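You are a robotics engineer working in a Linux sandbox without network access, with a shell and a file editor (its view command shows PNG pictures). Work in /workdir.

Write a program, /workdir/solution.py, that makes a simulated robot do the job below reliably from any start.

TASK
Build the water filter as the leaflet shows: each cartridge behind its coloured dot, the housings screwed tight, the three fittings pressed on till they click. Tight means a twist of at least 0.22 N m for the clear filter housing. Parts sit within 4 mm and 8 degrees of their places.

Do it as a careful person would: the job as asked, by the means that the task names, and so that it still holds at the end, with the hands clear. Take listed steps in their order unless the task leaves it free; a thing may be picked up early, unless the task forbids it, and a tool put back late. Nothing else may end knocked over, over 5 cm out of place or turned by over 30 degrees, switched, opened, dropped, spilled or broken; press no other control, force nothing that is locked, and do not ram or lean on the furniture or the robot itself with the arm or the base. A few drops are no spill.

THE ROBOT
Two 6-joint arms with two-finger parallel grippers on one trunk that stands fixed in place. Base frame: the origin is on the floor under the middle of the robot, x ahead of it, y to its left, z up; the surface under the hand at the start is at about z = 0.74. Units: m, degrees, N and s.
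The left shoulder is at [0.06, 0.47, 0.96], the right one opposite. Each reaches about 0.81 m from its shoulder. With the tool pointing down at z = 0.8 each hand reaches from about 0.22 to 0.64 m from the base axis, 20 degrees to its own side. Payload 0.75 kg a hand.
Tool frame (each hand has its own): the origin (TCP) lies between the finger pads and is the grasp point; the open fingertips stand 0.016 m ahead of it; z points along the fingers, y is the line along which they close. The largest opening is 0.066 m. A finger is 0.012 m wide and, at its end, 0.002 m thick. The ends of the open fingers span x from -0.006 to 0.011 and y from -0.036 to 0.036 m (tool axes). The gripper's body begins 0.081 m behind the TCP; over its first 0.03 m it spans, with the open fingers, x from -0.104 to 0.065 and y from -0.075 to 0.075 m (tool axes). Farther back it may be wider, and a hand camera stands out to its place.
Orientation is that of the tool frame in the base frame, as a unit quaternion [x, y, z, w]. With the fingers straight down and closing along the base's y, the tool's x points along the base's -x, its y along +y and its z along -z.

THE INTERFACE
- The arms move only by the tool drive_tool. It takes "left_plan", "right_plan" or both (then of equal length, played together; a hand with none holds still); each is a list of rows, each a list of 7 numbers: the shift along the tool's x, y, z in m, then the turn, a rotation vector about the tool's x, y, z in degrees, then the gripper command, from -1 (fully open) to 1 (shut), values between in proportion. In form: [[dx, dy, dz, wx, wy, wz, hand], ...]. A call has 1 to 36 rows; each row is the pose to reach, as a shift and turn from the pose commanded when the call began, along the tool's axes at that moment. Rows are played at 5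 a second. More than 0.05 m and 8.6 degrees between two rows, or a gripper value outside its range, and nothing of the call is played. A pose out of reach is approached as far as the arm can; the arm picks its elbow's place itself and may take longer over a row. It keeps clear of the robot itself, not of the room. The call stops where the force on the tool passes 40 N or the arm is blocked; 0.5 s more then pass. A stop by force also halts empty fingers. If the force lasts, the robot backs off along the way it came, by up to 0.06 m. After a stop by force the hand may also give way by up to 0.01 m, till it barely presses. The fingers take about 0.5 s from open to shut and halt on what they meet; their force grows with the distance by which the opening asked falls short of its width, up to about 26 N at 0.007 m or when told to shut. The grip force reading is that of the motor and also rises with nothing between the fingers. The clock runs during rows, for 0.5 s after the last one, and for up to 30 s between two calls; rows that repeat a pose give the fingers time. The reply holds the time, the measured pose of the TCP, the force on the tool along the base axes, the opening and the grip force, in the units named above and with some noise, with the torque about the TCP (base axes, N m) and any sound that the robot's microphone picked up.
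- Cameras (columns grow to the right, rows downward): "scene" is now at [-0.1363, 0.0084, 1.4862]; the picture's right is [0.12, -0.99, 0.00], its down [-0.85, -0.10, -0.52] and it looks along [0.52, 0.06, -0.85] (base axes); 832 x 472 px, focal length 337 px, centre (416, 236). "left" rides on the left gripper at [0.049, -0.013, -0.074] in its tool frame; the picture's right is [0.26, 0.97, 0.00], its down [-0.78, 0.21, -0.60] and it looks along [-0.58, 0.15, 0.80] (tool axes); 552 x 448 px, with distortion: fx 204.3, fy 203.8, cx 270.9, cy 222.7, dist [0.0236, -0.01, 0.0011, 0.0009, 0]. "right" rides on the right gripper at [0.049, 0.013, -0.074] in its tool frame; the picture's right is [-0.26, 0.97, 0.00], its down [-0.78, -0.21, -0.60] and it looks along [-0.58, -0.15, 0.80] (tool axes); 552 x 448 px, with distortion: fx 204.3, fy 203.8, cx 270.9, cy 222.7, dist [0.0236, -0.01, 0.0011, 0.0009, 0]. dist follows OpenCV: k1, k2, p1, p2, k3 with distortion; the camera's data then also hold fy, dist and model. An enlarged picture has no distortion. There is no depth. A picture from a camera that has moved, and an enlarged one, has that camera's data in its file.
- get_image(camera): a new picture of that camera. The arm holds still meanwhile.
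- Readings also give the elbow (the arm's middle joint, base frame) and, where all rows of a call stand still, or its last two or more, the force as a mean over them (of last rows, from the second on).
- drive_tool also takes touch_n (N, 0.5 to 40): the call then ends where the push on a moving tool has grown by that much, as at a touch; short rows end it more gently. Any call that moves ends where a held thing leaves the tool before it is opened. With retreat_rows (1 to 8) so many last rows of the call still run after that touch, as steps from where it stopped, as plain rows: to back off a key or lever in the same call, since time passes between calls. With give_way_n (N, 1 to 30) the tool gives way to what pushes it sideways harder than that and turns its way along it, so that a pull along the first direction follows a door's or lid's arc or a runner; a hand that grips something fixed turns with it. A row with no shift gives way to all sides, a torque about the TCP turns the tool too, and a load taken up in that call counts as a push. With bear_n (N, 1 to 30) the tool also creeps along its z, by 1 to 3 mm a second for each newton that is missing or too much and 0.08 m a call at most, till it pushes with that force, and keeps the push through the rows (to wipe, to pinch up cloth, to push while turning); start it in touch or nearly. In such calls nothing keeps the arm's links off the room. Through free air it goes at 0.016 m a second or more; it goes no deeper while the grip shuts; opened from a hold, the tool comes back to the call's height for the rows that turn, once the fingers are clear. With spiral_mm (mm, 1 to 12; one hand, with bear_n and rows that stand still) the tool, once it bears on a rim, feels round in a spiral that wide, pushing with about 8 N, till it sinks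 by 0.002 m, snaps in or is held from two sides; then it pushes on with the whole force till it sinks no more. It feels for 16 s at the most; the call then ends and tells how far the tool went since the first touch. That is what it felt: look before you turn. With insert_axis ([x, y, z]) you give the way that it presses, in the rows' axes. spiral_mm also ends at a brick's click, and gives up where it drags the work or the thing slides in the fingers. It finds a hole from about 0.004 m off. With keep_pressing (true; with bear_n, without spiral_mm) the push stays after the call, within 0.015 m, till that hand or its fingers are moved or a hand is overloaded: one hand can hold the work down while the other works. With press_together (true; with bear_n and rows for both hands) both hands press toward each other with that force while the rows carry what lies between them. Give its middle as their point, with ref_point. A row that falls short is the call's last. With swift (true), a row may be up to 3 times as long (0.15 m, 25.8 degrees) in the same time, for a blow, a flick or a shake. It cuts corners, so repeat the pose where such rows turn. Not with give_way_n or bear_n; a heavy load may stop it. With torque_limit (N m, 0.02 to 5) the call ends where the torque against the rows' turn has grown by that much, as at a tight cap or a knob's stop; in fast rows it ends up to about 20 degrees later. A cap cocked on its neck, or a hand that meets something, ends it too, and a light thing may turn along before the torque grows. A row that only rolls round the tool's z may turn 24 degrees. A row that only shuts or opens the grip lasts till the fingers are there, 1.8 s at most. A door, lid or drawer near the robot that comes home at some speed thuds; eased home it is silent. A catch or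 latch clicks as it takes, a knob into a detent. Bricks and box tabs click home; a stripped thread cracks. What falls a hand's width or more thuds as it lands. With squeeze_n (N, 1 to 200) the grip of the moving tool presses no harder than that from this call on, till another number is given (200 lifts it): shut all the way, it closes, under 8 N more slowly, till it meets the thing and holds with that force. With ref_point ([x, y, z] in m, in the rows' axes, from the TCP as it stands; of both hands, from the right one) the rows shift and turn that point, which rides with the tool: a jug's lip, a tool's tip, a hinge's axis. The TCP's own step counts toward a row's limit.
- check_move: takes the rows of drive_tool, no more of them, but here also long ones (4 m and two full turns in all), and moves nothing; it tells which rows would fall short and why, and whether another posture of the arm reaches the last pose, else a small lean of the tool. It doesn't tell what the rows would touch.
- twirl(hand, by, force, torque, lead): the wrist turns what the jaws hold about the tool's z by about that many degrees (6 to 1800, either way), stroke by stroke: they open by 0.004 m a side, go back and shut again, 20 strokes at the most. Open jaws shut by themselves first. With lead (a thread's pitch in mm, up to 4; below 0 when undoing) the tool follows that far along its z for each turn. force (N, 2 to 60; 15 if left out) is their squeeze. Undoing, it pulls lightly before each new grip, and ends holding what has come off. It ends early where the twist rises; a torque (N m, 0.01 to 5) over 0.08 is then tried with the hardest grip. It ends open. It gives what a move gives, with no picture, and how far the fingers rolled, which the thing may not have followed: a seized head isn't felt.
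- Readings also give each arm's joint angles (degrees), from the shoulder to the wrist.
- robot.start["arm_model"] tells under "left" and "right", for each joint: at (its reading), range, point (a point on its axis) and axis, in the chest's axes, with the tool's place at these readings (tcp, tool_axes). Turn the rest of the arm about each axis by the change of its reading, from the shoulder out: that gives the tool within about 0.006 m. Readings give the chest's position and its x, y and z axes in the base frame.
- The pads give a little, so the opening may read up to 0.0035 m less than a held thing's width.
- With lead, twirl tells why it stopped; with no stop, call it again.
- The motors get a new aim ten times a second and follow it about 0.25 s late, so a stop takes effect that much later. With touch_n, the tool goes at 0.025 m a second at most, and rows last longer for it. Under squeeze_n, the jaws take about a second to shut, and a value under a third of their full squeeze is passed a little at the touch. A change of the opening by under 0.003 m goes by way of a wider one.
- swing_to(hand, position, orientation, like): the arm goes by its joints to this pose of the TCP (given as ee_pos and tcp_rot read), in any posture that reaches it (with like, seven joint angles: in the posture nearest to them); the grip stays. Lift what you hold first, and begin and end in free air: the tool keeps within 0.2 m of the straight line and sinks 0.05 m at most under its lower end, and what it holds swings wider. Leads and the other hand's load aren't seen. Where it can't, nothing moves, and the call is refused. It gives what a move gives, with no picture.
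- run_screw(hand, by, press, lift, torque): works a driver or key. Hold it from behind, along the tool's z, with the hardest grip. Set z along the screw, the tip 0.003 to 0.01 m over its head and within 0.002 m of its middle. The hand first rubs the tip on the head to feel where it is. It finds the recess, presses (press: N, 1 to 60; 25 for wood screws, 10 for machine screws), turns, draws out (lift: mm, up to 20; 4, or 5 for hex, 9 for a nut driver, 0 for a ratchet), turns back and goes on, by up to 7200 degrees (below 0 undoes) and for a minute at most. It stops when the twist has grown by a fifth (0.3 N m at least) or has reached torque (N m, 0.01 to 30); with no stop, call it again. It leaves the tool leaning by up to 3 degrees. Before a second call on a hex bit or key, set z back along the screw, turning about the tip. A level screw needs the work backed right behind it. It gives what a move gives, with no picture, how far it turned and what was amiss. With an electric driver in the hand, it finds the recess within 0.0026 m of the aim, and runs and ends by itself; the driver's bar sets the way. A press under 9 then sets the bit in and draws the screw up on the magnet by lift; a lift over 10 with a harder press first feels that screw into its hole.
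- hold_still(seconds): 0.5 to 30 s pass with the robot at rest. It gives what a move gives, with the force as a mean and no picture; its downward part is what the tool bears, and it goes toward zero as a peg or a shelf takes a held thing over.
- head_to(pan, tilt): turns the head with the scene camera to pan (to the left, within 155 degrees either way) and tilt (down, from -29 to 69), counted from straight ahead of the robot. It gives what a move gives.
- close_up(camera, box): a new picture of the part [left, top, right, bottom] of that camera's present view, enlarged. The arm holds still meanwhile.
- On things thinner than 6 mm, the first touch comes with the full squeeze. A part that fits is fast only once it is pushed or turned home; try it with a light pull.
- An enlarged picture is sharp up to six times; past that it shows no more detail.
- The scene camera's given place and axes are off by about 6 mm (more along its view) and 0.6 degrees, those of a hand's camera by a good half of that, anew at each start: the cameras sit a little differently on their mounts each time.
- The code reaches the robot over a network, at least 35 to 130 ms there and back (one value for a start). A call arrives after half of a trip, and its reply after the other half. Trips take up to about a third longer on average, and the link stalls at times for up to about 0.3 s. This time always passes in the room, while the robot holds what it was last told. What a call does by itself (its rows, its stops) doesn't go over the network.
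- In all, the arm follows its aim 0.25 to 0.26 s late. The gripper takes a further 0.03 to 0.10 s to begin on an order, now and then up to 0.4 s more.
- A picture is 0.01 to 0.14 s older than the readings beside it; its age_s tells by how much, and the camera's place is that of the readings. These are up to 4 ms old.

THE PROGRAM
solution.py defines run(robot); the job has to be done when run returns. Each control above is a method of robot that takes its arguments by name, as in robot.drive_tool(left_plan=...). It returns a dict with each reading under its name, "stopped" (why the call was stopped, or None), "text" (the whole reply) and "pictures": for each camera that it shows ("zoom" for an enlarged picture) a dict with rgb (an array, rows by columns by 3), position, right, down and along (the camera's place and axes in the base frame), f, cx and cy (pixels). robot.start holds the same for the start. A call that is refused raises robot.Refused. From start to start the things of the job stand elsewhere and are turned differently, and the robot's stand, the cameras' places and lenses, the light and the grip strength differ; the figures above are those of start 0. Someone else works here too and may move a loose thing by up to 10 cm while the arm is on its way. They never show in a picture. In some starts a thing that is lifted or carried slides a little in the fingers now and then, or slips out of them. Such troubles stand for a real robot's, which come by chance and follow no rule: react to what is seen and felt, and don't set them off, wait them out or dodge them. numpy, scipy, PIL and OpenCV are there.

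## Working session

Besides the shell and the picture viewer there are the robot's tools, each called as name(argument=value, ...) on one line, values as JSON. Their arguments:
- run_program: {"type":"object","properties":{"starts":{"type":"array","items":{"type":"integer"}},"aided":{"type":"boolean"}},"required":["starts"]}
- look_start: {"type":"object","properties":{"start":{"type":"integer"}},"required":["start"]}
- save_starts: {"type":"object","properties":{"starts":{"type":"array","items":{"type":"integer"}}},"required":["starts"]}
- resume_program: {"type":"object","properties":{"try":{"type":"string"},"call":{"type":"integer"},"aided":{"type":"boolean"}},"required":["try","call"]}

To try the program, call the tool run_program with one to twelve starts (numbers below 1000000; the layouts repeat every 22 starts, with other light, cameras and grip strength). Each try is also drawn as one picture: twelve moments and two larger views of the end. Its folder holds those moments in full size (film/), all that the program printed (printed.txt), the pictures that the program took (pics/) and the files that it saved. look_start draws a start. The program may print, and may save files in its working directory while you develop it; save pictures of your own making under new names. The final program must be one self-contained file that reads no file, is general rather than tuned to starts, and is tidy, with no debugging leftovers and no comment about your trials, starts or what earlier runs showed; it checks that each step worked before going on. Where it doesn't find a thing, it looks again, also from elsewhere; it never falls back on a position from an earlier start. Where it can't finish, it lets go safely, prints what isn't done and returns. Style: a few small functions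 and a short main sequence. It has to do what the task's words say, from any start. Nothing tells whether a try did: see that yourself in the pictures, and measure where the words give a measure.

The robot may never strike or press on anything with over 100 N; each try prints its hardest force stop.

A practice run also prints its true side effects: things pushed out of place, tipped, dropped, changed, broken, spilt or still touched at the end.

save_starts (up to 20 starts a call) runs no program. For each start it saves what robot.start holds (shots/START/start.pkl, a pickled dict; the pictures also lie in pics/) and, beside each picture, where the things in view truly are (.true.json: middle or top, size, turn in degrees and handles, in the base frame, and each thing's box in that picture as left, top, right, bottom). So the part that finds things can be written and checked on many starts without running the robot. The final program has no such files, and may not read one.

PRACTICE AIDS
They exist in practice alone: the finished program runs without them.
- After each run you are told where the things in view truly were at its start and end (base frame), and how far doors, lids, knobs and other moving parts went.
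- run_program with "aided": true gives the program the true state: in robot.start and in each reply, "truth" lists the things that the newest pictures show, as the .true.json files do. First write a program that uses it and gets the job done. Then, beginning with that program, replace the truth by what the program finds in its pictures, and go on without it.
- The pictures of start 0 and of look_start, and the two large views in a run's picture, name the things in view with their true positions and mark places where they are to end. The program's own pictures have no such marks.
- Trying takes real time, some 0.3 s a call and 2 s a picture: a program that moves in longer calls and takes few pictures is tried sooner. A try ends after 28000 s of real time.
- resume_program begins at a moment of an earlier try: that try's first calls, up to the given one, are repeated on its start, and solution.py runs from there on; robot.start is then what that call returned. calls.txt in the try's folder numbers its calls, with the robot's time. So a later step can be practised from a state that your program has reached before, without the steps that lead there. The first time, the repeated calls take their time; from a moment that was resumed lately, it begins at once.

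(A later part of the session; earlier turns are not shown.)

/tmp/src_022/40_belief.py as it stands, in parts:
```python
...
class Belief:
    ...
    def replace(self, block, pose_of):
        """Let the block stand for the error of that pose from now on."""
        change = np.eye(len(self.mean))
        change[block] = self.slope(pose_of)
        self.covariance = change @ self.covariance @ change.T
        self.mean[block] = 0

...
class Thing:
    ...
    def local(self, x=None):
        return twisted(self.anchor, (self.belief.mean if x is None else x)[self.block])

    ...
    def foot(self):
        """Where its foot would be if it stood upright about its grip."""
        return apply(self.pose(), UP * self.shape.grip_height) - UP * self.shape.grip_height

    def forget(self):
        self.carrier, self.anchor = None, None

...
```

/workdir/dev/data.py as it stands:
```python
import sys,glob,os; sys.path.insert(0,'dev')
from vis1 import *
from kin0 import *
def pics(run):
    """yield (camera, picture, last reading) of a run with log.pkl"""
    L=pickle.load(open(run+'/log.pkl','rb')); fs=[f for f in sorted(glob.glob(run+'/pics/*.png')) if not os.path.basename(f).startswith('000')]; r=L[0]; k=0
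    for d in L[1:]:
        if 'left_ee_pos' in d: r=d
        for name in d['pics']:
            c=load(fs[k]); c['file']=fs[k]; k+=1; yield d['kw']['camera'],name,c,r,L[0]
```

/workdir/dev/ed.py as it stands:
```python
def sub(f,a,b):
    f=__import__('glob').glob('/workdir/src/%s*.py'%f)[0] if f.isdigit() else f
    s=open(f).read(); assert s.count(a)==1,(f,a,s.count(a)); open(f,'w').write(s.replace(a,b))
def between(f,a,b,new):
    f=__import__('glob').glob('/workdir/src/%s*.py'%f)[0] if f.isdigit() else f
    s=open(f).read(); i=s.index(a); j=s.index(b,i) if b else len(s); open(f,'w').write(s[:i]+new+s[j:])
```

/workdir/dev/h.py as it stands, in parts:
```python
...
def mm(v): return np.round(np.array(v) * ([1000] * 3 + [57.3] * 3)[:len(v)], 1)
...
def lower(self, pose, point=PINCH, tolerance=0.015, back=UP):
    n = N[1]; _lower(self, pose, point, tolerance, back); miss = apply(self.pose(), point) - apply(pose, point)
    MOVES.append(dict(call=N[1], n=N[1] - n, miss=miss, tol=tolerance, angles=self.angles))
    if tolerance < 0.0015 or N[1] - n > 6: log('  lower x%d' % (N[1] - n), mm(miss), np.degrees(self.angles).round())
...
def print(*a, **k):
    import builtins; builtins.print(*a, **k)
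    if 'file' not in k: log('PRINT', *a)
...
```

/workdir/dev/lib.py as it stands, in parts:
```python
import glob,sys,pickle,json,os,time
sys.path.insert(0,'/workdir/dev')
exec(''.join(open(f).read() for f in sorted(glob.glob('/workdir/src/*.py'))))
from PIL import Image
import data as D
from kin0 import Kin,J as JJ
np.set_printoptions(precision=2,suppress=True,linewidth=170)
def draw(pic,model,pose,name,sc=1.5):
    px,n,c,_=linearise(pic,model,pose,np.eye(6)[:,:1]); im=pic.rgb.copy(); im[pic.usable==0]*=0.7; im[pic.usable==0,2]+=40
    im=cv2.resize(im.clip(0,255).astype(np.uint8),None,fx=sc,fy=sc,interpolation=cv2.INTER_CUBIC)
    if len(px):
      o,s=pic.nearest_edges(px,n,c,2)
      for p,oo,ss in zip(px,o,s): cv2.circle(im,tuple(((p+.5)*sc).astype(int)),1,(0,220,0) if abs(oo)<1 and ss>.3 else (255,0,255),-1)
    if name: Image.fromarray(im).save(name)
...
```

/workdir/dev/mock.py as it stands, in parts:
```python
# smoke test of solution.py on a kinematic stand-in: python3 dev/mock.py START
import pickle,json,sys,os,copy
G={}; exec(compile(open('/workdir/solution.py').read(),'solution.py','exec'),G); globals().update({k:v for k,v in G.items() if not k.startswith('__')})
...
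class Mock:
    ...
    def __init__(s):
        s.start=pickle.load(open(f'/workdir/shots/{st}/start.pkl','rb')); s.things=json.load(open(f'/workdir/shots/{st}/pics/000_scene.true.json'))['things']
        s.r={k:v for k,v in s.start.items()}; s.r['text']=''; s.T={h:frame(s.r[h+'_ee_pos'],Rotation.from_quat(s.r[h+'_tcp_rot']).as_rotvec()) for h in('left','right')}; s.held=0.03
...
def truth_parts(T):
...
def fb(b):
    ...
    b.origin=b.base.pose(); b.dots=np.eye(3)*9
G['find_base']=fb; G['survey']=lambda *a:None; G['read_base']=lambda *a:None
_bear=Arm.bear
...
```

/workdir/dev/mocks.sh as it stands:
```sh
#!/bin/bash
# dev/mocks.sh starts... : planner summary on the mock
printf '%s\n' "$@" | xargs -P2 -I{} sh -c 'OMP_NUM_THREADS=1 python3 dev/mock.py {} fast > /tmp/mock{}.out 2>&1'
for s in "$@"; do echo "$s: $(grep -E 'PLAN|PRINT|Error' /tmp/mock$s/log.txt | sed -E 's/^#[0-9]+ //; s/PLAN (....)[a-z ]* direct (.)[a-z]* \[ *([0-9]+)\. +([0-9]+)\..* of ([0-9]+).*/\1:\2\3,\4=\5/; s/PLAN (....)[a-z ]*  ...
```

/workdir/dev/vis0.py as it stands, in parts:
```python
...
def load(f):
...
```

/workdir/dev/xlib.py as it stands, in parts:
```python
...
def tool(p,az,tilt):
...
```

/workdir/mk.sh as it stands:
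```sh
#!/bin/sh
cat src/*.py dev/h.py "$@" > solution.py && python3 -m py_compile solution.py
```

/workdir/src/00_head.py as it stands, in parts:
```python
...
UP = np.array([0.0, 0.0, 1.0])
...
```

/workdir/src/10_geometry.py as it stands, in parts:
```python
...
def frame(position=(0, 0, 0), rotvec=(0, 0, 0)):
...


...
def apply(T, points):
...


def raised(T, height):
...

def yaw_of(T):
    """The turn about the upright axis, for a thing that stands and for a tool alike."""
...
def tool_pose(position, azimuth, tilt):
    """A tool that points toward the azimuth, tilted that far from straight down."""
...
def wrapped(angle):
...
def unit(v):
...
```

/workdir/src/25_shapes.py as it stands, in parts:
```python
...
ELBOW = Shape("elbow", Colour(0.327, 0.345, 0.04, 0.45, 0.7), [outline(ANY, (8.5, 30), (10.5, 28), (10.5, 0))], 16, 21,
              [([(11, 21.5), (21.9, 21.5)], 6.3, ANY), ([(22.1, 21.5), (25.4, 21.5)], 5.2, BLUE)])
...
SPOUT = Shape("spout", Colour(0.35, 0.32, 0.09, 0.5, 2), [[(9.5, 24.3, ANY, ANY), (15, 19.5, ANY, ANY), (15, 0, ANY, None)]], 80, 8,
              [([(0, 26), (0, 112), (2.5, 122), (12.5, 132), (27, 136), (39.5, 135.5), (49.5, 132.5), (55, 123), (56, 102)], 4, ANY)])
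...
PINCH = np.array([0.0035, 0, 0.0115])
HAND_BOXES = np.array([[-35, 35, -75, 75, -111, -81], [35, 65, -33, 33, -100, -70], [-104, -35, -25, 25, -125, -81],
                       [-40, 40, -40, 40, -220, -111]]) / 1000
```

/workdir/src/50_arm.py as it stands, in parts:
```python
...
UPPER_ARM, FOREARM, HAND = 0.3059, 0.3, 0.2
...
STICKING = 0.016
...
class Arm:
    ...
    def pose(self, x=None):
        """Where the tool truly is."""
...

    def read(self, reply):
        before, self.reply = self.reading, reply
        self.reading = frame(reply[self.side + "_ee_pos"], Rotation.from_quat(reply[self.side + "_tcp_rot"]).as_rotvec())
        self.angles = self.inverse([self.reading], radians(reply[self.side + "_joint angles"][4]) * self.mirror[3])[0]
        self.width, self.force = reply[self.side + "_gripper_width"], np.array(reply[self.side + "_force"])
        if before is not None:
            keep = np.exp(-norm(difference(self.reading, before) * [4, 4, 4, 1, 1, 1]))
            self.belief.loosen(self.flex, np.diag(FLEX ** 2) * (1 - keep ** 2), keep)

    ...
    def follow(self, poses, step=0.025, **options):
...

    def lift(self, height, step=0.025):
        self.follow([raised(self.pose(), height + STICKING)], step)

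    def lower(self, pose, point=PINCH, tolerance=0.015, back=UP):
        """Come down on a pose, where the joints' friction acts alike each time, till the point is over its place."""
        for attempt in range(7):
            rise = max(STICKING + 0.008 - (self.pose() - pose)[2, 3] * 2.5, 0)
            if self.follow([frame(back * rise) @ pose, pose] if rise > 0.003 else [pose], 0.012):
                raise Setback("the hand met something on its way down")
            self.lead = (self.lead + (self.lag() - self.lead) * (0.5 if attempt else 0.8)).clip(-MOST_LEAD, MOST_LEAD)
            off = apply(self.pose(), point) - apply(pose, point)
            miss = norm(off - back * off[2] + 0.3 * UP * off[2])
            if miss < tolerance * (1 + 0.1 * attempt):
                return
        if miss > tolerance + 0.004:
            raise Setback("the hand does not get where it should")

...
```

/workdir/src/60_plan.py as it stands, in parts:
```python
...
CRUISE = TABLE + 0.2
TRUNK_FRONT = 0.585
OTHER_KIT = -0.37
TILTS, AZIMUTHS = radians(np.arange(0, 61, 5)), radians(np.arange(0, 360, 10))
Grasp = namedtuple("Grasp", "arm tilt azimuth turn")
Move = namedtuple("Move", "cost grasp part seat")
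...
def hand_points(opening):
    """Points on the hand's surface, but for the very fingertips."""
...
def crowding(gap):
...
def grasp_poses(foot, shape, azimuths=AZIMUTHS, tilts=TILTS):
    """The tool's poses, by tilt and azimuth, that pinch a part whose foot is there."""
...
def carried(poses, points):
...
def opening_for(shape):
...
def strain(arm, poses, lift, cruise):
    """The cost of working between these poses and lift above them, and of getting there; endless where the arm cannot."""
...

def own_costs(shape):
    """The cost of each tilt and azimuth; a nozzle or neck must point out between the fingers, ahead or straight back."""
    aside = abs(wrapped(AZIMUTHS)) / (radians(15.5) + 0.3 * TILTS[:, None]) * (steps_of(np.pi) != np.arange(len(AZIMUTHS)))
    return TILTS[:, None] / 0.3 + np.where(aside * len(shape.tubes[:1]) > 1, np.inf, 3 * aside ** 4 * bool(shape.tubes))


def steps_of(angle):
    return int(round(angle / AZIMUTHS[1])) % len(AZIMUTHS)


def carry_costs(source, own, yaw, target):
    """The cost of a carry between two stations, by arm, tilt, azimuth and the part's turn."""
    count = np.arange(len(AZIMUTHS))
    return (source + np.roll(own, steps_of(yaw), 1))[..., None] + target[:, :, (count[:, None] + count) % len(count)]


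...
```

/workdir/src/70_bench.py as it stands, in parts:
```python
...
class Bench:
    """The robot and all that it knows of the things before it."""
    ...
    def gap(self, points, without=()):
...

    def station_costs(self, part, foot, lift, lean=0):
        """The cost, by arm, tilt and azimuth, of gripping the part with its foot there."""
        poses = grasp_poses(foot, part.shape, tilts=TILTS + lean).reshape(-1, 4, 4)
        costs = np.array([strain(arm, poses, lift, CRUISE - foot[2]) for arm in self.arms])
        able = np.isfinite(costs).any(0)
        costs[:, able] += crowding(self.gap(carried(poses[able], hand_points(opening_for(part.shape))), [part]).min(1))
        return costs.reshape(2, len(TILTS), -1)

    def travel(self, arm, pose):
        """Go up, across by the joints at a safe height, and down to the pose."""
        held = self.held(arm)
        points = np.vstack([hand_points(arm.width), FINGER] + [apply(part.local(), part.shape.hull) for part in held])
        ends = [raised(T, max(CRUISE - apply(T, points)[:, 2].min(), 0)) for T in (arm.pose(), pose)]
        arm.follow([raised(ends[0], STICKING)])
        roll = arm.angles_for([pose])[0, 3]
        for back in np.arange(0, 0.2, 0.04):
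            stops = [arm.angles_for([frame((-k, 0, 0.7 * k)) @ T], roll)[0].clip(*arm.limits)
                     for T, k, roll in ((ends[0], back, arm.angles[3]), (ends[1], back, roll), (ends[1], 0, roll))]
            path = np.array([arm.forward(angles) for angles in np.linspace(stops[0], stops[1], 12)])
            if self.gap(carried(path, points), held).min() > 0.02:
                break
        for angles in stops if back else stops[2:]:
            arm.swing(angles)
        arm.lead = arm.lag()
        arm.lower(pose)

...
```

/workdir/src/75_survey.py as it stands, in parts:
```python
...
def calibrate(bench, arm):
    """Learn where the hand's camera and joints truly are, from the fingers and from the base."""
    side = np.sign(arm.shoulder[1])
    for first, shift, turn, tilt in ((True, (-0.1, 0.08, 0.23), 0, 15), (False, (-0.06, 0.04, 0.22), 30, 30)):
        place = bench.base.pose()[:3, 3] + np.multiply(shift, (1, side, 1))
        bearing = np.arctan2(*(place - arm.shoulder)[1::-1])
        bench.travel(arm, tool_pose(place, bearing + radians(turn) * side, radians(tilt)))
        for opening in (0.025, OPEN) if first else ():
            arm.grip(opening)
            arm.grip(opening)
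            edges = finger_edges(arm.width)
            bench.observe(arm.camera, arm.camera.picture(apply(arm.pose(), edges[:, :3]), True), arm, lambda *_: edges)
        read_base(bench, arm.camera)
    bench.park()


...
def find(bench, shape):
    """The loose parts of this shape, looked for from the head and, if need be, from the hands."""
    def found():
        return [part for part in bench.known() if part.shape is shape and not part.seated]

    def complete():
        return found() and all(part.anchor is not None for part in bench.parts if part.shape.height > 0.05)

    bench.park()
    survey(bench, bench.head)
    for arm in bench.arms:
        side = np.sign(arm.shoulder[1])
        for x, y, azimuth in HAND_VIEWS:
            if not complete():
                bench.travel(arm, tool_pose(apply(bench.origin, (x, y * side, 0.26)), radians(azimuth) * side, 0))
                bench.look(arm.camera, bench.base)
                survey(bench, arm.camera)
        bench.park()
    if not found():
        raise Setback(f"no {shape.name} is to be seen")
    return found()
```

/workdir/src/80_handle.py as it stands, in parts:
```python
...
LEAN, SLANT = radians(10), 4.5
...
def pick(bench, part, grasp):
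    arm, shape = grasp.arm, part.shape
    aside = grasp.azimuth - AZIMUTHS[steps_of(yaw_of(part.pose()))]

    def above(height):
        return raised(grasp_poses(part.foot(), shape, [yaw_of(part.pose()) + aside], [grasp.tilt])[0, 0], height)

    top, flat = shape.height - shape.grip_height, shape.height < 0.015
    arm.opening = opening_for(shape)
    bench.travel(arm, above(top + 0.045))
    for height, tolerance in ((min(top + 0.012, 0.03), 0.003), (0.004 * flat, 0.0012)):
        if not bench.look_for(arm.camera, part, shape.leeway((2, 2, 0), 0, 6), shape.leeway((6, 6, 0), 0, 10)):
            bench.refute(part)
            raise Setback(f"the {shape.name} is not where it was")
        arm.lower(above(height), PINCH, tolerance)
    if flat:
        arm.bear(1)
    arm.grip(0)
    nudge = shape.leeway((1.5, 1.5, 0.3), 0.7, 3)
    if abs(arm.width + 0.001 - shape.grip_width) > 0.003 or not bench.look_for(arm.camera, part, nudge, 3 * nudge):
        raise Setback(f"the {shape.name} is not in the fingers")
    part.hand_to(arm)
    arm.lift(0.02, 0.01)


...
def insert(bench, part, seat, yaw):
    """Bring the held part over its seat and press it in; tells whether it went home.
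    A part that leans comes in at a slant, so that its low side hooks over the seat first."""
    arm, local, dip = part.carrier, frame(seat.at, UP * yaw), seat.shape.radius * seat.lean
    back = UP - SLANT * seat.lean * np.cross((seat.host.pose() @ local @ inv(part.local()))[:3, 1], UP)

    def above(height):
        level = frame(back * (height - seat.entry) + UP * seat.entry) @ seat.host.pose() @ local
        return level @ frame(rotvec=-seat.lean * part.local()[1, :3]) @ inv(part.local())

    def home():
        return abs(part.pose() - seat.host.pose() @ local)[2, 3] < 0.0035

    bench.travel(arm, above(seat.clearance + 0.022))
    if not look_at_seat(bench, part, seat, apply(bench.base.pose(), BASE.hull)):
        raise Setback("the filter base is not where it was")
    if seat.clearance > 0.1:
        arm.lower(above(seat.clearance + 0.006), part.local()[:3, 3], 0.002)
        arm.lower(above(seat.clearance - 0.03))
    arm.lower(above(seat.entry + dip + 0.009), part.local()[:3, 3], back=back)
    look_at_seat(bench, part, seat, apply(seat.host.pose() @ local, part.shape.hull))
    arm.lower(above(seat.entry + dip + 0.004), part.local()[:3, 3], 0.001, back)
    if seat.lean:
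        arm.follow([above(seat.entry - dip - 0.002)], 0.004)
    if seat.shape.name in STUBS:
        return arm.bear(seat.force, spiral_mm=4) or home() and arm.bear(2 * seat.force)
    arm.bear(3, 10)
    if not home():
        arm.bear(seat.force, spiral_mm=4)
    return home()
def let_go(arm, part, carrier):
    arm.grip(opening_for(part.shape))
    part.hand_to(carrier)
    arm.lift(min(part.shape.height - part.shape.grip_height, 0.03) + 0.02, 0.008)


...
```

```bash
cd /workdir && python3 - <<'E'
exec(open('dev/ed.py').read())
between('60','def own_costs','def steps_of','''def own_costs(shape):
    """The cost of each tilt and azimuth. A nozzle or neck must point out between the fingers, ahead or straight back,
    unless the fingers lean far enough to reach in under the neck."""
    tilts = TILTS[:, None]
    room = np.where((tilts > radians(42)) & (shape is SPOUT), radians(91), radians(15.5) + 0.3 * tilts)
    aside = abs(wrapped(AZIMUTHS)) % (np.pi - 0.01) / room * bool(shape.tubes)
    return tilts / 0.3 + np.where(aside > 1, np.inf, 3 * aside ** 4)


def way_back(tool, slant):
    """The way up, by unit height, that slants back from where the tool points."""
    return UP - slant * np.cross(tool[:3, 1], UP)


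''')
sub('60','OTHER_KIT = -0.37\n','OTHER_KIT = -0.37\nUNDER_NECK = 0.45\n')
sub('80','''    back = UP - SLANT * seat.lean * np.cross((seat.host.pose() @ local @ inv(part.local()))[:3, 1], UP)
''','''    back = way_back(seat.host.pose() @ local @ inv(part.local()), SLANT * seat.lean)
''')
sub('80','''
    def above(height):
        return raised(grasp_poses(part.foot(), shape, [yaw_of(part.pose()) + aside], [grasp.tilt])[0, 0], height)
''','''    back = way_back(tool_pose(0, grasp.azimuth, 0), UNDER_NECK * (shape is SPOUT))

    def above(height):
        return grasp_poses(part.foot() + back * height, shape, [yaw_of(part.pose()) + aside], [grasp.tilt])[0, 0]
''')
sub('80','arm.lower(above(height), PINCH, tolerance)','arm.lower(above(height), PINCH, tolerance, back)')
sub('80','''    arm.lift(min(part.shape.height - part.shape.grip_height, 0.03) + 0.02, 0.008)''','''    arm.lift(part.shape.height - part.shape.grip_height + 0.02, 0.008, way_back(arm.pose(), UNDER_NECK * (part.shape is SPOUT)))''')
sub('50','''    def lift(self, height, step=0.025):
        self.follow([raised(self.pose(), height + STICKING)], step)''','''    def lift(self, height, step, back=UP):
        self.follow([frame(back * (height + STICKING)) @ self.pose()], step)''')
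sub('50','''    def read(self, reply):''','''    def within_reach(self, pose):
        """The pose, drawn toward the shoulder where it would stretch the arm."""
        wrist = apply(pose, (0, 0, -HAND)) - self.shoulder
        return frame(wrist * (1, 1, 0) * min(np.sqrt(0.57 ** 2 - wrist[2] ** 2) / norm(wrist[:2]) - 1, 0)) @ pose

    def read(self, reply):''')
sub('75','''bench.travel(arm, tool_pose(place, bearing + radians(turn) * side, radians(tilt)))''','''bench.travel(arm, arm.within_reach(tool_pose(place, bearing + radians(turn) * side, radians(tilt))))''')
sub('75','''                bench.travel(arm, tool_pose(apply(bench.origin, (x, y * side, 0.26)), radians(azimuth) * side, 0))''','''                view = tool_pose(apply(bench.origin, (x, y * side, 0.26)), radians(azimuth) * side, 0)
                bench.travel(arm, arm.within_reach(view))''')
sub('dev/mock.py',"G['read_base']=lambda *a:None","G['read_base']=lambda *a:True")
E
./mk.sh dev/none.py; time dev/mocks.sh 1 3 10 11 12 13 14 15 16 17 18 19
```

```text
1: ring:r10,60=4 ring:r25,70=6 ring>l10 ring:r0,60=3 blac:l35,50=3 whit:l20,310=2 gree>l5 gree:r10,60=1 end :r25,310=5 end :l20,230=5 end :r20,60=5 hous:r30,110=3 hous>r9 hous:l45,300=5 hous:r15,310=2 elbo>l14 elbo:l45,210=9 knob:r40,330=5 PRINT setback: no way is found to carry the spout PRINT setback: no way is found to carry the spout PRINT setback: no way is found to carry the spout PRINT setback: no way is found to carry the spout PRINT setback: no way is found to carry the spout PRINT setback: no way is found to carry the spout PRINT setback: no way is found to carry the spout PRINT setback: no way is found to carry the spout PRINT setback: no way is found to carry the spout PRINT setback: no way is found to carry the spout PRINT Not done: the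 spout is not in place 
3: ring:r10,50=4 ring:r25,70=7 ring:r30,60=9 blac:r45,50=5 whit:l60,10=8 gree>l8 gree:r15,50=1 end :r25,50=5 end :r40,60=11 PRINT setback: no end piece is to be seen PRINT setback: no end piece is to be seen PRINT setback: no end piece is to be seen PRINT setback: no end piece is to be seen PRINT setback: no end piece is to be seen PRINT setback: no end piece is to be seen PRINT setback: no end piece is to be seen PRINT setback: no end piece is to be seen PRINT setback: no end piece is to be seen PRINT setback: no end piece is to be seen PRINT Not done: the end piece is not in place 
10: ring:r0,100=3 ring:l30,210=7 ring>l15 ring:r0,20=3 blac:r20,60=2 whit:l30,350=3 gree>l6 gree:r10,60=1 end :r30,60=6 end :l30,250=6 hous>r4 end :r10,280=6 hous:r20,120=2 hous:l35,220=4 hous:r10,40=1 elbo>r15 elbo:l45,230=9 knob:r40,340=5 spou:r55,150=6 PRINT The water filter is built. 
11: ring:r5,60=3 ring:r15,150=5 ring:r35,60=10 blac:r45,60=4 whit:l25,320=3 gree:r60,60=9 end :r20,60=5 end :l30,240=6 end :r35,290=12 hous:r20,20=2 hous:r35,300=5 hous:r5,20=2 elbo>r12 elbo:l35,0=7 knob:r35,150=5 spou:r45,140=5 PRINT The water filter is built. 
12: ring:l15,70=5 ring:l0,320=5 ring:r5,140=9 blac:l30,230=3 whit:l15,330=1 gree:l40,280=7 end :l30,240=6 end :l10,300=4 end :r25,330=5 hous:r35,330=4 hous>r7 hous:l20,310=2 hous:r25,30=2 elbo:l45,0=11 knob:r40,300=5 spou:r45,280=5 PRINT The water filter is built. 
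13: ring:r5,60=4 ring:l0,310=4 ring>l10 ring:r0,60=3 blac:l35,40=3 whit:l20,300=2 gree>l5 gree:r10,60=1 end :r30,320=6 end :l20,340=5 end :r40,70=9 hous:r25,30=3 hous:r40,120=7 hous:r15,40=2 elbo>r12 elbo:l35,0=7 knob:l40,30=5 spou:r45,310=4 PRINT The water filter is built. 
14: ring:l5,330=4 ring:l0,10=4 ring:r20,120=5 blac:l20,340=2 whit:l10,310=1 gree:l30,50=5 end :l20,300=5 end :l5,310=4 end :l35,50=7 hous:r45,120=4 hous:l40,260=5 hous:r30,340=3 elbo:l50,220=9 knob:l40,20=5 spou:r45,130=5 PRINT The water filter is built. 
15: ring:r10,50=4 ring:r25,70=7 ring>l10 ring:r5,50=3 blac:l35,60=3 whit:l20,310=2 gree>l5 gree:r10,50=1 end :l35,40=7 end :l25,320=6 hous>l5 end :r15,190=5 hous:r30,80=3 hous:l30,50=3 hous:r15,310=2 elbo:l55,310=11 knob:r30,280=6 spou:r45,0=5 PRINT The water filter is built. 
16: ring:l20,300=5 ring:l5,330=3 ring:l35,310=12 blac:l30,270=3 whit:l15,330=2 gree:l45,290=9 end :l30,20=6 end :l20,330=5 end :l50,350=10 hous:r40,90=4 hous:l50,300=10 hous:r30,30=3 elbo>r14 elbo:l35,340=8 knob:r45,150=5 spou:r60,140=6 PRINT The water filter is built. 
17: ring:r20,50=6 ring:r35,60=10 ring>l13 ring:r15,50=6 blac:r50,40=7 whit:l50,20=6 gree>l8 gree:r25,50=2 end :r35,320=6 end :r50,320=8 PRINT setback: no end piece is to be seen PRINT setback: no end piece is to be seen PRINT setback: no end piece is to be seen PRINT setback: no end piece is to be seen PRINT setback: no end piece is to be seen PRINT setback: no end piece is to be seen PRINT setback: no end piece is to be seen PRINT setback: no end piece is to be seen PRINT setback: no end piece is to be seen PRINT setback: no end piece is to be seen PRINT Not done: the end piece is not in place 
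18: ring:l20,30=5 ring:l5,310=4 ring:l35,40=10 blac:l30,250=3 whit:l20,30=2 gree:l45,280=9 end :l35,240=6 end :l40,320=8 end :r40,30=9 hous:l40,300=4 hous>r8 hous:l25,300=2 hous:r35,80=4 elbo:r55,120=11 knob:r35,310=5 spou:r55,40=7 PRINT The water filter is built. 
19: ring:r10,60=4 ring:l5,310=4 ring>l11 ring:r5,30=4 blac:l35,250=3 whit:l20,320=2 gree>l6 gree:r10,60=1 end :r20,60=5 end :l20,230=5 end :r10,70=8 hous:r30,90=3 hous:l45,290=5 hous:r15,310=2 elbo:l50,310=13 knob:r40,330=5 spou:r45,170=6 PRINT The water filter is built. 
real	2m18.190s
user	4m7.833s
sys	0m10.440s
```

```bash
cd /workdir && cat > /tmp/dbg.py <<'E'
import sys; sys.argv=['x','1','fast']
src=open('/workdir/dev/mock.py').read().replace('\nrun(m)','')
exec(src)
b=Bench(m); fb(b); p=b.parts[-1]; print(mm(p.foot()),np.degrees(yaw_of(p.pose())), mm(b.base.pose()[:3,3]))
for q in b.parts[:-1]: q.forget()
c=b.station_costs(p,p.foot(),0.05); np.set_printoptions(linewidth=250,precision=0)
print(np.degrees(AZIMUTHS)); print(c[1].clip(0,99).round().astype(int))
own=np.roll(own_costs(SPOUT),steps_of(yaw_of(p.pose())),1); print(own.clip(0,99).round().astype(int)[[0,6,9,12]])
E
python3 /tmp/dbg.py
```

```text
[ 662.2 -338.5  740. ] 129.0 [495. -40. 740.]
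[  0.  10.  20.  30.  40.  50.  60.  70.  80.  90. 100. 110. 120. 130. 140. 150. 160. 170. 180. 190. 200. 210. 220. 230. 240. 250. 260. 270. 280. 290. 300. 310. 320. 330. 340. 350.]
[[99 99 99 99 99 99 99 99 99 99 99 99 99 99 99 99 99 99 99 99 99 99 99 99 99 99 99 99 99 99 99 99 99 99 99 99]
 [99 99 99 99 99 99 99 99 99 99 99 99 99 99 99 99 99 99 99 99 99 99 99 99 99 99 99 99 99 99 99 99 99 99 99 99]
 [99 99 99 99 99 99 99 99 99 99 99 99 99 99 99 99 99 99 99 99 99 99 99 99 99 99 99 99 99 99 99 99 99 99 99 99]
 [ 1  1  1  2  2 99 99 99 99 99 99 99 99 99 99 99 99 99 99 99 99 99 99 99 99 99 99 99 99 99 99 99 99 99 99  2]
 [ 1  1  1  3  4  4  5 99 99 99 99 99 99 99 99 99 99 99 99 99 99 99 99 99 99 99 99 99 99 99 99 99 99 99  5  2]
 [ 1  0  1  4 99 99 99 99 99 99 99 99 99 99 99 99 99 99 99 99 99 99 99 99 99 99 99 99 99 99 99 99 99 99  5  2]
 [ 1  0  2 99 99 99 99 99 99 99 99 99 99 99 99 99 99 99 99 99 99 99 99 99 99 99 99 99 99 99 99 99 99 99 99  2]
 [ 1  1  2 99 99 99 99 99 99 99 99 99 99 99 99 99 99 99 99 99 99 99 99 99 99 99 99 99 99 99 99 99 99 99 99  2]
 [ 1  1  3 99 99 99 99 99 99 99 99 99 99 99 99 99 99 99 99 99 99 99 99 99 99 99 99 99 99 99 99 99 99 99  5  3]
 [ 2 99  4 99 99 99 99 99 99 99 99 99 99 99 99 99 99 99 99 99 99 99 99 99 99 99 99 99 99 99 99 99 99 99 99  4]
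 [ 4 99 99 99 99 99 99 99 99 99 99 99 99 99 99 99 99 99 99 99 99 99 99 99 99 99 99 99 99 99 99 99 99 99 99  4]
 [ 3 99 99 99 99 99 99 99 99 99 99 99 99 99 99 99 99 99 99 99 99 99 99 99 99 99 99 99 99 99 99 99 99 99 99  4]
 [ 2 99  5 99 99 99 99 99 99 99 99 99 99 99 99 99 99 99 99 99 99 99 99 99 99 99 99 99 99 99 99 99 99 99 99  3]]
[[99 99 99 99 99 99 99 99 99 99 99 99  1  0  1 99 99 99 99 99 99 99 99 99 99 99 99 99 99 99 99  0 99 99 99 99]
 [99 99 99 99 99 99 99 99 99 99 99  3  2  2  2  3 99 99 99 99 99 99 99 99 99 99 99 99 99 99 99  2 99 99 99 99]
 [99 99 99 99  5  4  4  3  3  3  3  3  3  3  3  3  3  3  3  3  4  4  5 99 99 99 99 99 99 99 99  3 99 99 99 99]
 [99 99 99 99  6  5  5  4  4  4  4  3  3  3  3  3  4  4  4  4  5  5  6 99 99 99 99 99 99 99 99  3 99 99 99 99]]
```

```bash
cd /workdir && cat > /tmp/dbg.py <<'E'
exec(open('/workdir/dev/lib.py').read())
np.set_printoptions(linewidth=250)
def table(shape):
    tools=grasp_poses(np.zeros(3),shape,AZIMUTHS[:19]); pts=[]
    for path,r,_ in shape.tubes:
        for a,b in zip(path,path[1:]): pts+=[(*p,r) for p in np.linspace(a,b,8) if p[0]>0.001]
    pts=np.array(pts); L=carried(inv(tools),pts[:,:3]); x,y,z=np.moveaxis(L,-1,0); y=abs(y)
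    w,o=shape.grip_width/2,opening_for(shape)/2
    boxes=[(-.0025-.37*s,.009+.22*s,w+.1*s,o+.0035+.55*s,.017-s) for s in np.arange(0,.1,.003)]+[(b[0],b[1],-1,b[3],b[5]) for b in HAND_BOXES]
    g=np.min([np.sqrt(np.maximum(np.maximum(x0-x,x-x1),0)**2+np.maximum(np.maximum(y0-y,y-y1),0)**2+np.maximum(z-z1,0)**2)-pts[:,3] for x0,x1,y0,y1,z1 in boxes],axis=0).min(-1)
    print('   ',np.degrees(AZIMUTHS[:19]).round().astype(int))
    for t,row in zip(TILTS,g): print('%3.0f'%np.degrees(t),'['+' '.join('%3d'%v for v in (row*1000).round()))
for h in (.035,.045,.08): SPOUT.grip_height=h; print('spout',h); table(SPOUT)
table(ELBOW)
E
python3 /tmp/dbg.py
```

```text
spout 0.035
    [  0  10  20  30  40  50  60  70  80  90 100 110 120 130 140 150 160 170 180]
  0 [ -4  -4  -4  -4  -4  -4  -4  -4  -4  -4  -4  -4  -4  -4  -4  -4  -4  -4  -4
  5 [ -4  -4  -4  -4  -4  -4  -4  -4  -4  -4  -4  -4  -4  -4  -4  -4  -4  -4  -4
 10 [ -4  -4  -4  -4  -4  -4  -4  -4  -4  -4  -4  -4  -4  -4  -4  -4  -4  -4  -4
 15 [ -2  -2  -2  -3  -4  -4  -4  -4  -4  -4  -4  -4  -4  -4  -4  -4  -4  -4  -4
 20 [  2   2   1   1   1  -1  -3  -4  -4  -4  -4  -4  -4  -4  -4  -4  -4  -4  -4
 25 [  6   6   6   5   5   4   3   1  -1  -4  -4  -4  -4  -4  -4  -4  -4  -4  -4
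 30 [ 10  10   9   9   9   9   8   6   4   0  -4  -4  -4  -4  -4  -4  -4  -4  -4
 35 [ 14  14  14  14  14  13  13  11   9   6  -4  -4  -4  -4  -4  -4  -4  -4  -4
 40 [ 20  20  20  19  19  19  18  17  14  11   2  -4  -4  -4  -4  -4  -4  -4  -4
 45 [ 26  26  25  25  25  25  24  23  20  17   8  -1  -4  -4  -4  -4  -4  -4  -4
 50 [ 31  31  31  31  31  31  31  29  27  22  13   5  -2  -4  -4  -4  -4  -4  -4
 55 [ 37  37  37  37  37  36  36  36  34  27  19  11   4  -2  -4  -4  -4  -4  -4
 60 [ 42  42  42  42  42  42  42  42  40  32  24  17  10   4  -1  -4  -4  -3  -3
spout 0.045
    [  0  10  20  30  40  50  60  70  80  90 100 110 120 130 140 150 160 170 180]
  0 [ -3  -3  -4  -4  -4  -4  -4  -4  -4  -4  -4  -4  -4  -4  -4  -4  -4  -4  -4
  5 [  0   0  -3  -4  -4  -4  -4  -4  -4  -4  -4  -4  -4  -4  -4  -4  -4  -4  -4
 10 [  2   2   0  -4  -4  -4  -4  -4  -4  -4  -4  -4  -4  -4  -4  -4  -4  -4  -4
 15 [  3   3   3  -1  -4  -4  -4  -4  -4  -4  -4  -4  -4  -4  -4  -4  -4  -4  -4
 20 [  5   5   5   3   1  -2  -4  -4  -4  -4  -4  -4  -4  -4  -4  -4  -4  -4  -4
 25 [  6   6   6   6   5   3   2   0  -2  -4  -4  -4  -4  -4  -4  -4  -4  -4  -4
 30 [  8   8   8   8   8   7   7   6   5   0  -4  -4  -4  -4  -4  -4  -4  -4  -4
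 35 [ 12  12  11  11  11  11  11  11  10   5  -3  -4  -4  -4  -4  -4  -4  -4  -4
 40 [ 16  16  16  16  16  16  16  15  15  10   1  -4  -4  -4  -4  -4  -4  -4  -4
 45 [ 21  21  21  21  21  21  21  20  20  14   5  -3  -4  -4  -4  -4  -4  -4  -4
 50 [ 26  26  26  26  26  26  26  26  25  19  10   1  -4  -4  -4  -4  -4  -4  -4
 55 [ 31  31  31  31  31  31  31  30  30  23  14   6  -2  -4  -4  -4  -4  -4  -2
 60 [ 36  36  36  36  36  35  35  35  35  27  19  10   3  -3  -4  -4  -4  -4   2
spout 0.08
    [  0  10  20  30  40  50  60  70  80  90 100 110 120 130 140 150 160 170 180]
  0 [  0  -1  -4  -4  -4  -4  -4  -4  -4  -4  -4  -4  -4  -4  -4  -4  -2  -1   0
  5 [  0   0  -2  -4  -4  -4  -4  -4  -4  -4  -4  -4  -4  -4  -4  -4  -4  -2   0
 10 [  0   0  -1  -4  -4  -4  -4  -4  -4  -4  -4  -4  -4  -4  -4  -4  -4  -3   0
 15 [  1   1   1  -2  -4  -4  -4  -4  -4  -4  -4  -4  -4  -4  -4  -4  -4  -4   0
 20 [  2   2   1   0  -2  -4  -4  -4  -4  -4  -4  -4  -4  -4  -4  -4  -4  -4   0
 25 [  3   2   2   2   0  -1  -3  -4  -4  -4  -4  -4  -4  -4  -4  -4  -4  -4   0
 30 [  3   3   3   3   2   2   0  -1  -2  -3  -4  -4  -4  -4  -4  -4  -4  -4   0
 35 [  4   4   4   4   3   3   3   3   2   1  -4  -4  -4  -4  -4  -4  -4  -4   0
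 40 [  5   5   5   5   5   5   4   4   4   4  -1  -4  -4  -4  -4  -4  -4  -4   0
 45 [  7   7   7   7   7   7   6   6   6   6   3  -4  -4  -4  -4  -4  -4  -4   0
 50 [ 10   9   9   9   9   9   9   8   8   8   7  -2  -4  -4  -4  -4  -4  -4   0
 55 [ 12  12  11  11  11  11  11  11  11  10  10   2  -4  -4  -4  -4  -4  -4   0
 60 [ 14  14  14  14  13  13  13  13  13  13  13   5  -4  -4  -4  -4  -4  -4   0
    [  0  10  20  30  40  50  60  70  80  90 100 110 120 130 140 150 160 170 180]
  0 [  5   3   1  -1  -4  -6  -6  -6  -6  -6  -6  -6  -6  -5  -2   0   2   4   6
  5 [  5   3   1  -1  -3  -6  -6  -6  -6  -6  -6  -6  -6  -5  -3   0   2   4   5
 10 [  5   3   2  -1  -3  -5  -6  -6  -6  -6  -6  -6  -6  -6  -3  -1   1   3   5
 15 [  5   4   2   0  -3  -5  -6  -6  -6  -6  -6  -6  -6  -6  -4  -1   1   3   5
 20 [  5   4   2   0  -2  -4  -6  -6  -6  -6  -6  -6  -6  -6  -4  -2   1   3   5
 25 [  6   4   2   0  -2  -4  -6  -6  -6  -6  -6  -6  -6  -6  -5  -2   1   3   4
 30 [  6   4   2   0  -2  -4  -6  -6  -6  -6  -6  -6  -6  -6  -6  -3   0   2   4
 35 [  6   4   2   0  -2  -4  -6  -6  -6  -6  -6  -6  -6  -6  -6  -4   0   2   4
 40 [  6   4   2   0  -2  -4  -6  -6  -6  -6  -6  -6  -6  -6  -6  -4  -1   2   4
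 45 [  6   4   2   0  -2  -4  -5  -6  -6  -6  -6  -6  -6  -6  -6  -5  -1   2   4
 50 [  5   4   2   0  -2  -4  -5  -6  -6  -6  -6  -6  -6  -6  -6  -6  -2   1   4
 55 [  5   4   2   0  -2  -4  -5  -6  -6  -6  -6  -6  -6  -6  -6  -6  -3   1   4
 60 [  5   3   2   0  -2  -4  -5  -6  -6  -6  -6  -6  -6  -6  -6  -6  -3   0   4
```

```bash
cd /workdir && cat > /tmp/dbg.py <<'E'
import sys; sys.argv=['x','1','fast']
src=open('/workdir/dev/mock.py').read().replace('\nrun(m)','')
exec(src); del G['print']
from builtins import print
a=np.degrees(abs(wrapped(AZIMUTHS)))[None]; t=np.degrees(TILTS)[:,None]
rules={.08:(a<=np.where(t>=39,91+10*(t>=49),15.5+.3*t))|(a>175), .037:(a<=np.where(t>=34,91+1.2*(t-35),np.where(t>24,60,-1)))}
tot=np.zeros(4)
for st in range(20):
    T=json.load(open(f'/workdir/shots/{st}/pics/000_scene.true.json'))['things']; TP=list(truth_parts(T))
    b=Bench(m); fb(b); p=b.parts[-1]; e=b.parts[-3]; out=[]
    for q in b.parts:
        if q not in (p,e): q.forget()
    if p.anchor is None: continue
    ok=[]
    for h,rule in rules.items():
        SPOUT.grip_height=h; c=(b.station_costs(p,p.foot(),0.05)<25).any(0)
        ok.append(np.array([(c&np.roll(rule,k,1)).any() for k in range(36)]))
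    oe=np.ones(36)
    if e.anchor is not None:
        c=(b.station_costs(e,e.foot(),0.05)<25).any(0); oe=np.array([(c&np.isfinite(np.roll(own_costs(ELBOW),k,1))).any() for k in range(36)])
    r=np.array([(~ok[0]).sum(),(~ok[1]).sum(),(~(ok[0]|ok[1])).sum(),36-oe.sum()]); tot+=r
    print(st,mm(p.foot()[:2]).round(),np.degrees(yaw_of(p.pose())).round(),r,e.anchor is not None and (mm(e.foot()[:2]).round(),np.degrees(yaw_of(e.pose())).round()))
print(tot/20/36)
E
python3 /tmp/dbg.py
```

```text
0 [ 298. -151.] -85.0 [0 0 0 0] (array([376., 158.]), np.float64(-36.0))
1 [ 662. -338.] 129.0 [ 3 10  3  0] (array([364.,  22.]), np.float64(-33.0))
2 [361. -24.] 119.0 [0 0 0 0] (array([ 362., -117.]), np.float64(105.0))Traceback (most recent call last):
  File "/tmp/dbg.py", line 12, in <module>
    if q not in (p,e): q.forget()
                       ~~~~~~~~^^
  File "solution.py", line 1426, in new
    if before: before(*a)
               ~~~~~~^^^^
  File "solution.py", line 1451, in <lambda>
    hook('forget', before=lambda p: log('FORGET', p.shape.name, mm(p.pose()[:3, 3])), owner=Thing)
                                                                   ~~~~~~^^
  File "solution.py", line 523, in pose
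    return self.carrier.pose(x) @ self.local(x) if self.carrier else self.local(x)
                                                                     ~~~~~~~~~~^^^
  File "solution.py", line 520, in local
    return twisted(self.anchor, (self.belief.mean if x is None else x)[self.block])
  File "solution.py", line 35, in twisted
    return T @ frame(twist[:3], twist[3:])
           ~~^~~~~~~~~~~~~~~~~~~~~~~~~~~~~
ValueError: matmul: Input operand 0 does not have enough dimensions (has 0, gufunc core with signature (n?,k),(k,m?)->(n?,m?) requires 1)
```

```bash
cd /workdir && sed -i 's/if q not in (p,e): q.forget()/if q not in (p,e): q.anchor=None/; s/,np.degrees(yaw_of(e.pose())).round()))/.tolist())/; s/and (mm(e.foot()\[:2\]).round().tolist())/and mm(e.foot()[:2]).round())/' /tmp/dbg.py && python3 /tmp/dbg.py
```

```text
0 [ 298. -151.] -85.0 [0 0 0 0] [376. 158.]
1 [ 662. -338.] 129.0 [ 3 10  3  0] [364.  22.]
2 [361. -24.] 119.0 [0 0 0 0] [ 362. -117.]
3 [ 408. -357.] 8.0 [0 0 0 0] [354.  60.]
4 [ 294. -122.] -92.0 [0 0 0 0] [346.  22.]
5 [ 417. -276.] -23.0 [0 0 0 0] [421.  34.]
6 [ 309. -254.] 97.0 [0 0 0 0] [ 296. -116.]
7 [ 262. -201.] -95.0 [0 0 0 0] [ 374. -296.]
8 [ 323. -416.] 131.0 [0 0 0 0] [ 336. -211.]
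9 [ 344. -122.] -55.0 [0 0 0 0] [ 408. -297.]
10 [ 280. -332.] -34.0 [0 0 0 0] [ 323. -127.]
11 [ 445. -386.] 104.0 [0 0 0 0] [282. -55.]
12 [ 318. -249.] -141.0 [0 0 0 0] [326. -48.]
13 [ 299. -202.] -95.0 [0 0 0 0] [ 273. -109.]
14 [ 278. -155.] 63.0 [0 0 0 0] [398. 269.]
15 [387.  44.] -72.0 [0 0 0 0] [341. -69.]
16 [ 323. -112.] -37.0 [0 0 0 0] [ 410. -248.]
17 [ 403. -312.] 37.0 [0 0 0 0] [486. -22.]
18 [ 460. -222.] -33.0 [0 0 0 0] [342.   1.]
19 [ 298. -362.] 127.0 [0 0 0 0] [311. -66.]
[0.   0.01 0.   0.  ]
```

```bash
cd /workdir && python3 - <<'E'
exec(open('dev/ed.py').read())
sub('60','''room = np.where((tilts > radians(42)) & (shape is SPOUT), radians(91), radians(15.5) + 0.3 * tilts)''','''room = np.where((tilts > radians(38)) & (shape is SPOUT), radians(51) + tilts, radians(15.5) + 0.3 * tilts)''')
between('60','def way_back','def steps_of','''def way_back(tool, shape):
    """The way on which an open hand leaves a part, and comes to it: upward, but along itself from under the spout's neck."""
    return -tool[:3, 2] if shape is SPOUT else UP


''')
sub('60','UNDER_NECK = 0.45\n','')
sub('80','''    back = way_back(seat.host.pose() @ local @ inv(part.local()), SLANT * seat.lean)
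''','''    back = UP - SLANT * seat.lean * np.cross((seat.host.pose() @ local @ inv(part.local()))[:3, 1], UP)
''')
sub('80','way_back(tool_pose(0, grasp.azimuth, 0), UNDER_NECK * (shape is SPOUT))','way_back(tool_pose(0, grasp.azimuth, grasp.tilt), shape)')
sub('80','way_back(arm.pose(), UNDER_NECK * (part.shape is SPOUT))','way_back(arm.pose(), part.shape)')
sub('80','part.local()[:3, 3], back=back)','part.local()[:3, 3], back=unit(back))')
sub('80','0.001, back)','0.001, unit(back))')
sub('50','''(self.pose() - pose)[2, 3] * 2.5, 0)''','''(self.pose() - pose)[:3, 3] @ back * 2.5, 0)''')
sub('50','''norm(off - back * off[2] + 0.3 * UP * off[2])''','''norm(off - 0.7 * back * (off @ back))''')
between('70','    def station_costs','    def travel','''    def station_costs(self, part, foot, lift, lean=0):
        """The cost, by arm, tilt and azimuth, of gripping the part with its foot there."""
        grips, worst = grasp_poses(foot, part.shape, tilts=TILTS + lean).reshape(-1, 4, 4), 0
        for poses in [grips, grips @ frame((0, 0, -0.1))] if part.shape is SPOUT else [grips]:
            costs = np.array([strain(arm, poses, lift, CRUISE - foot[2]) for arm in self.arms])
            able = np.isfinite(costs).any(0)
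            costs[:, able] += crowding(self.gap(carried(poses[able], hand_points(opening_for(part.shape))), [part]).min(1))
            worst, lift = np.maximum(worst, costs), 0
        return worst.reshape(2, len(TILTS), -1)

''')
E
./mk.sh dev/none.py; time dev/mocks.sh 1 2 4 7 8 13 | sed -E 's/ring.*(elbo[:>][^ ]* )?knob/ knob/'
```

```text
1:  knob:r40,330=5 spou>r20 spou:r40,110=4 PRINT The water filter is built. 
2:  knob:r35,290=5 spou>l10 spou:l40,230=4 PRINT The water filter is built. 
4:  knob:l35,40=5 spou:l40,310=6 PRINT The water filter is built. 
7:  knob:r40,160=5 spou:l40,290=9 PRINT The water filter is built. 
8:  knob:r35,160=5 spou:r50,310=7 PRINT The water filter is built. 
13:  knob:l40,30=5 spou:r40,310=4 PRINT The water filter is built. 
real	1m22.484s
user	2m30.399s
sys	0m6.294s
```

```bash
cd /workdir && echo "STOP = 3" > /tmp/stop.py && ./mk.sh /tmp/stop.py
```

```text
(no output)
```

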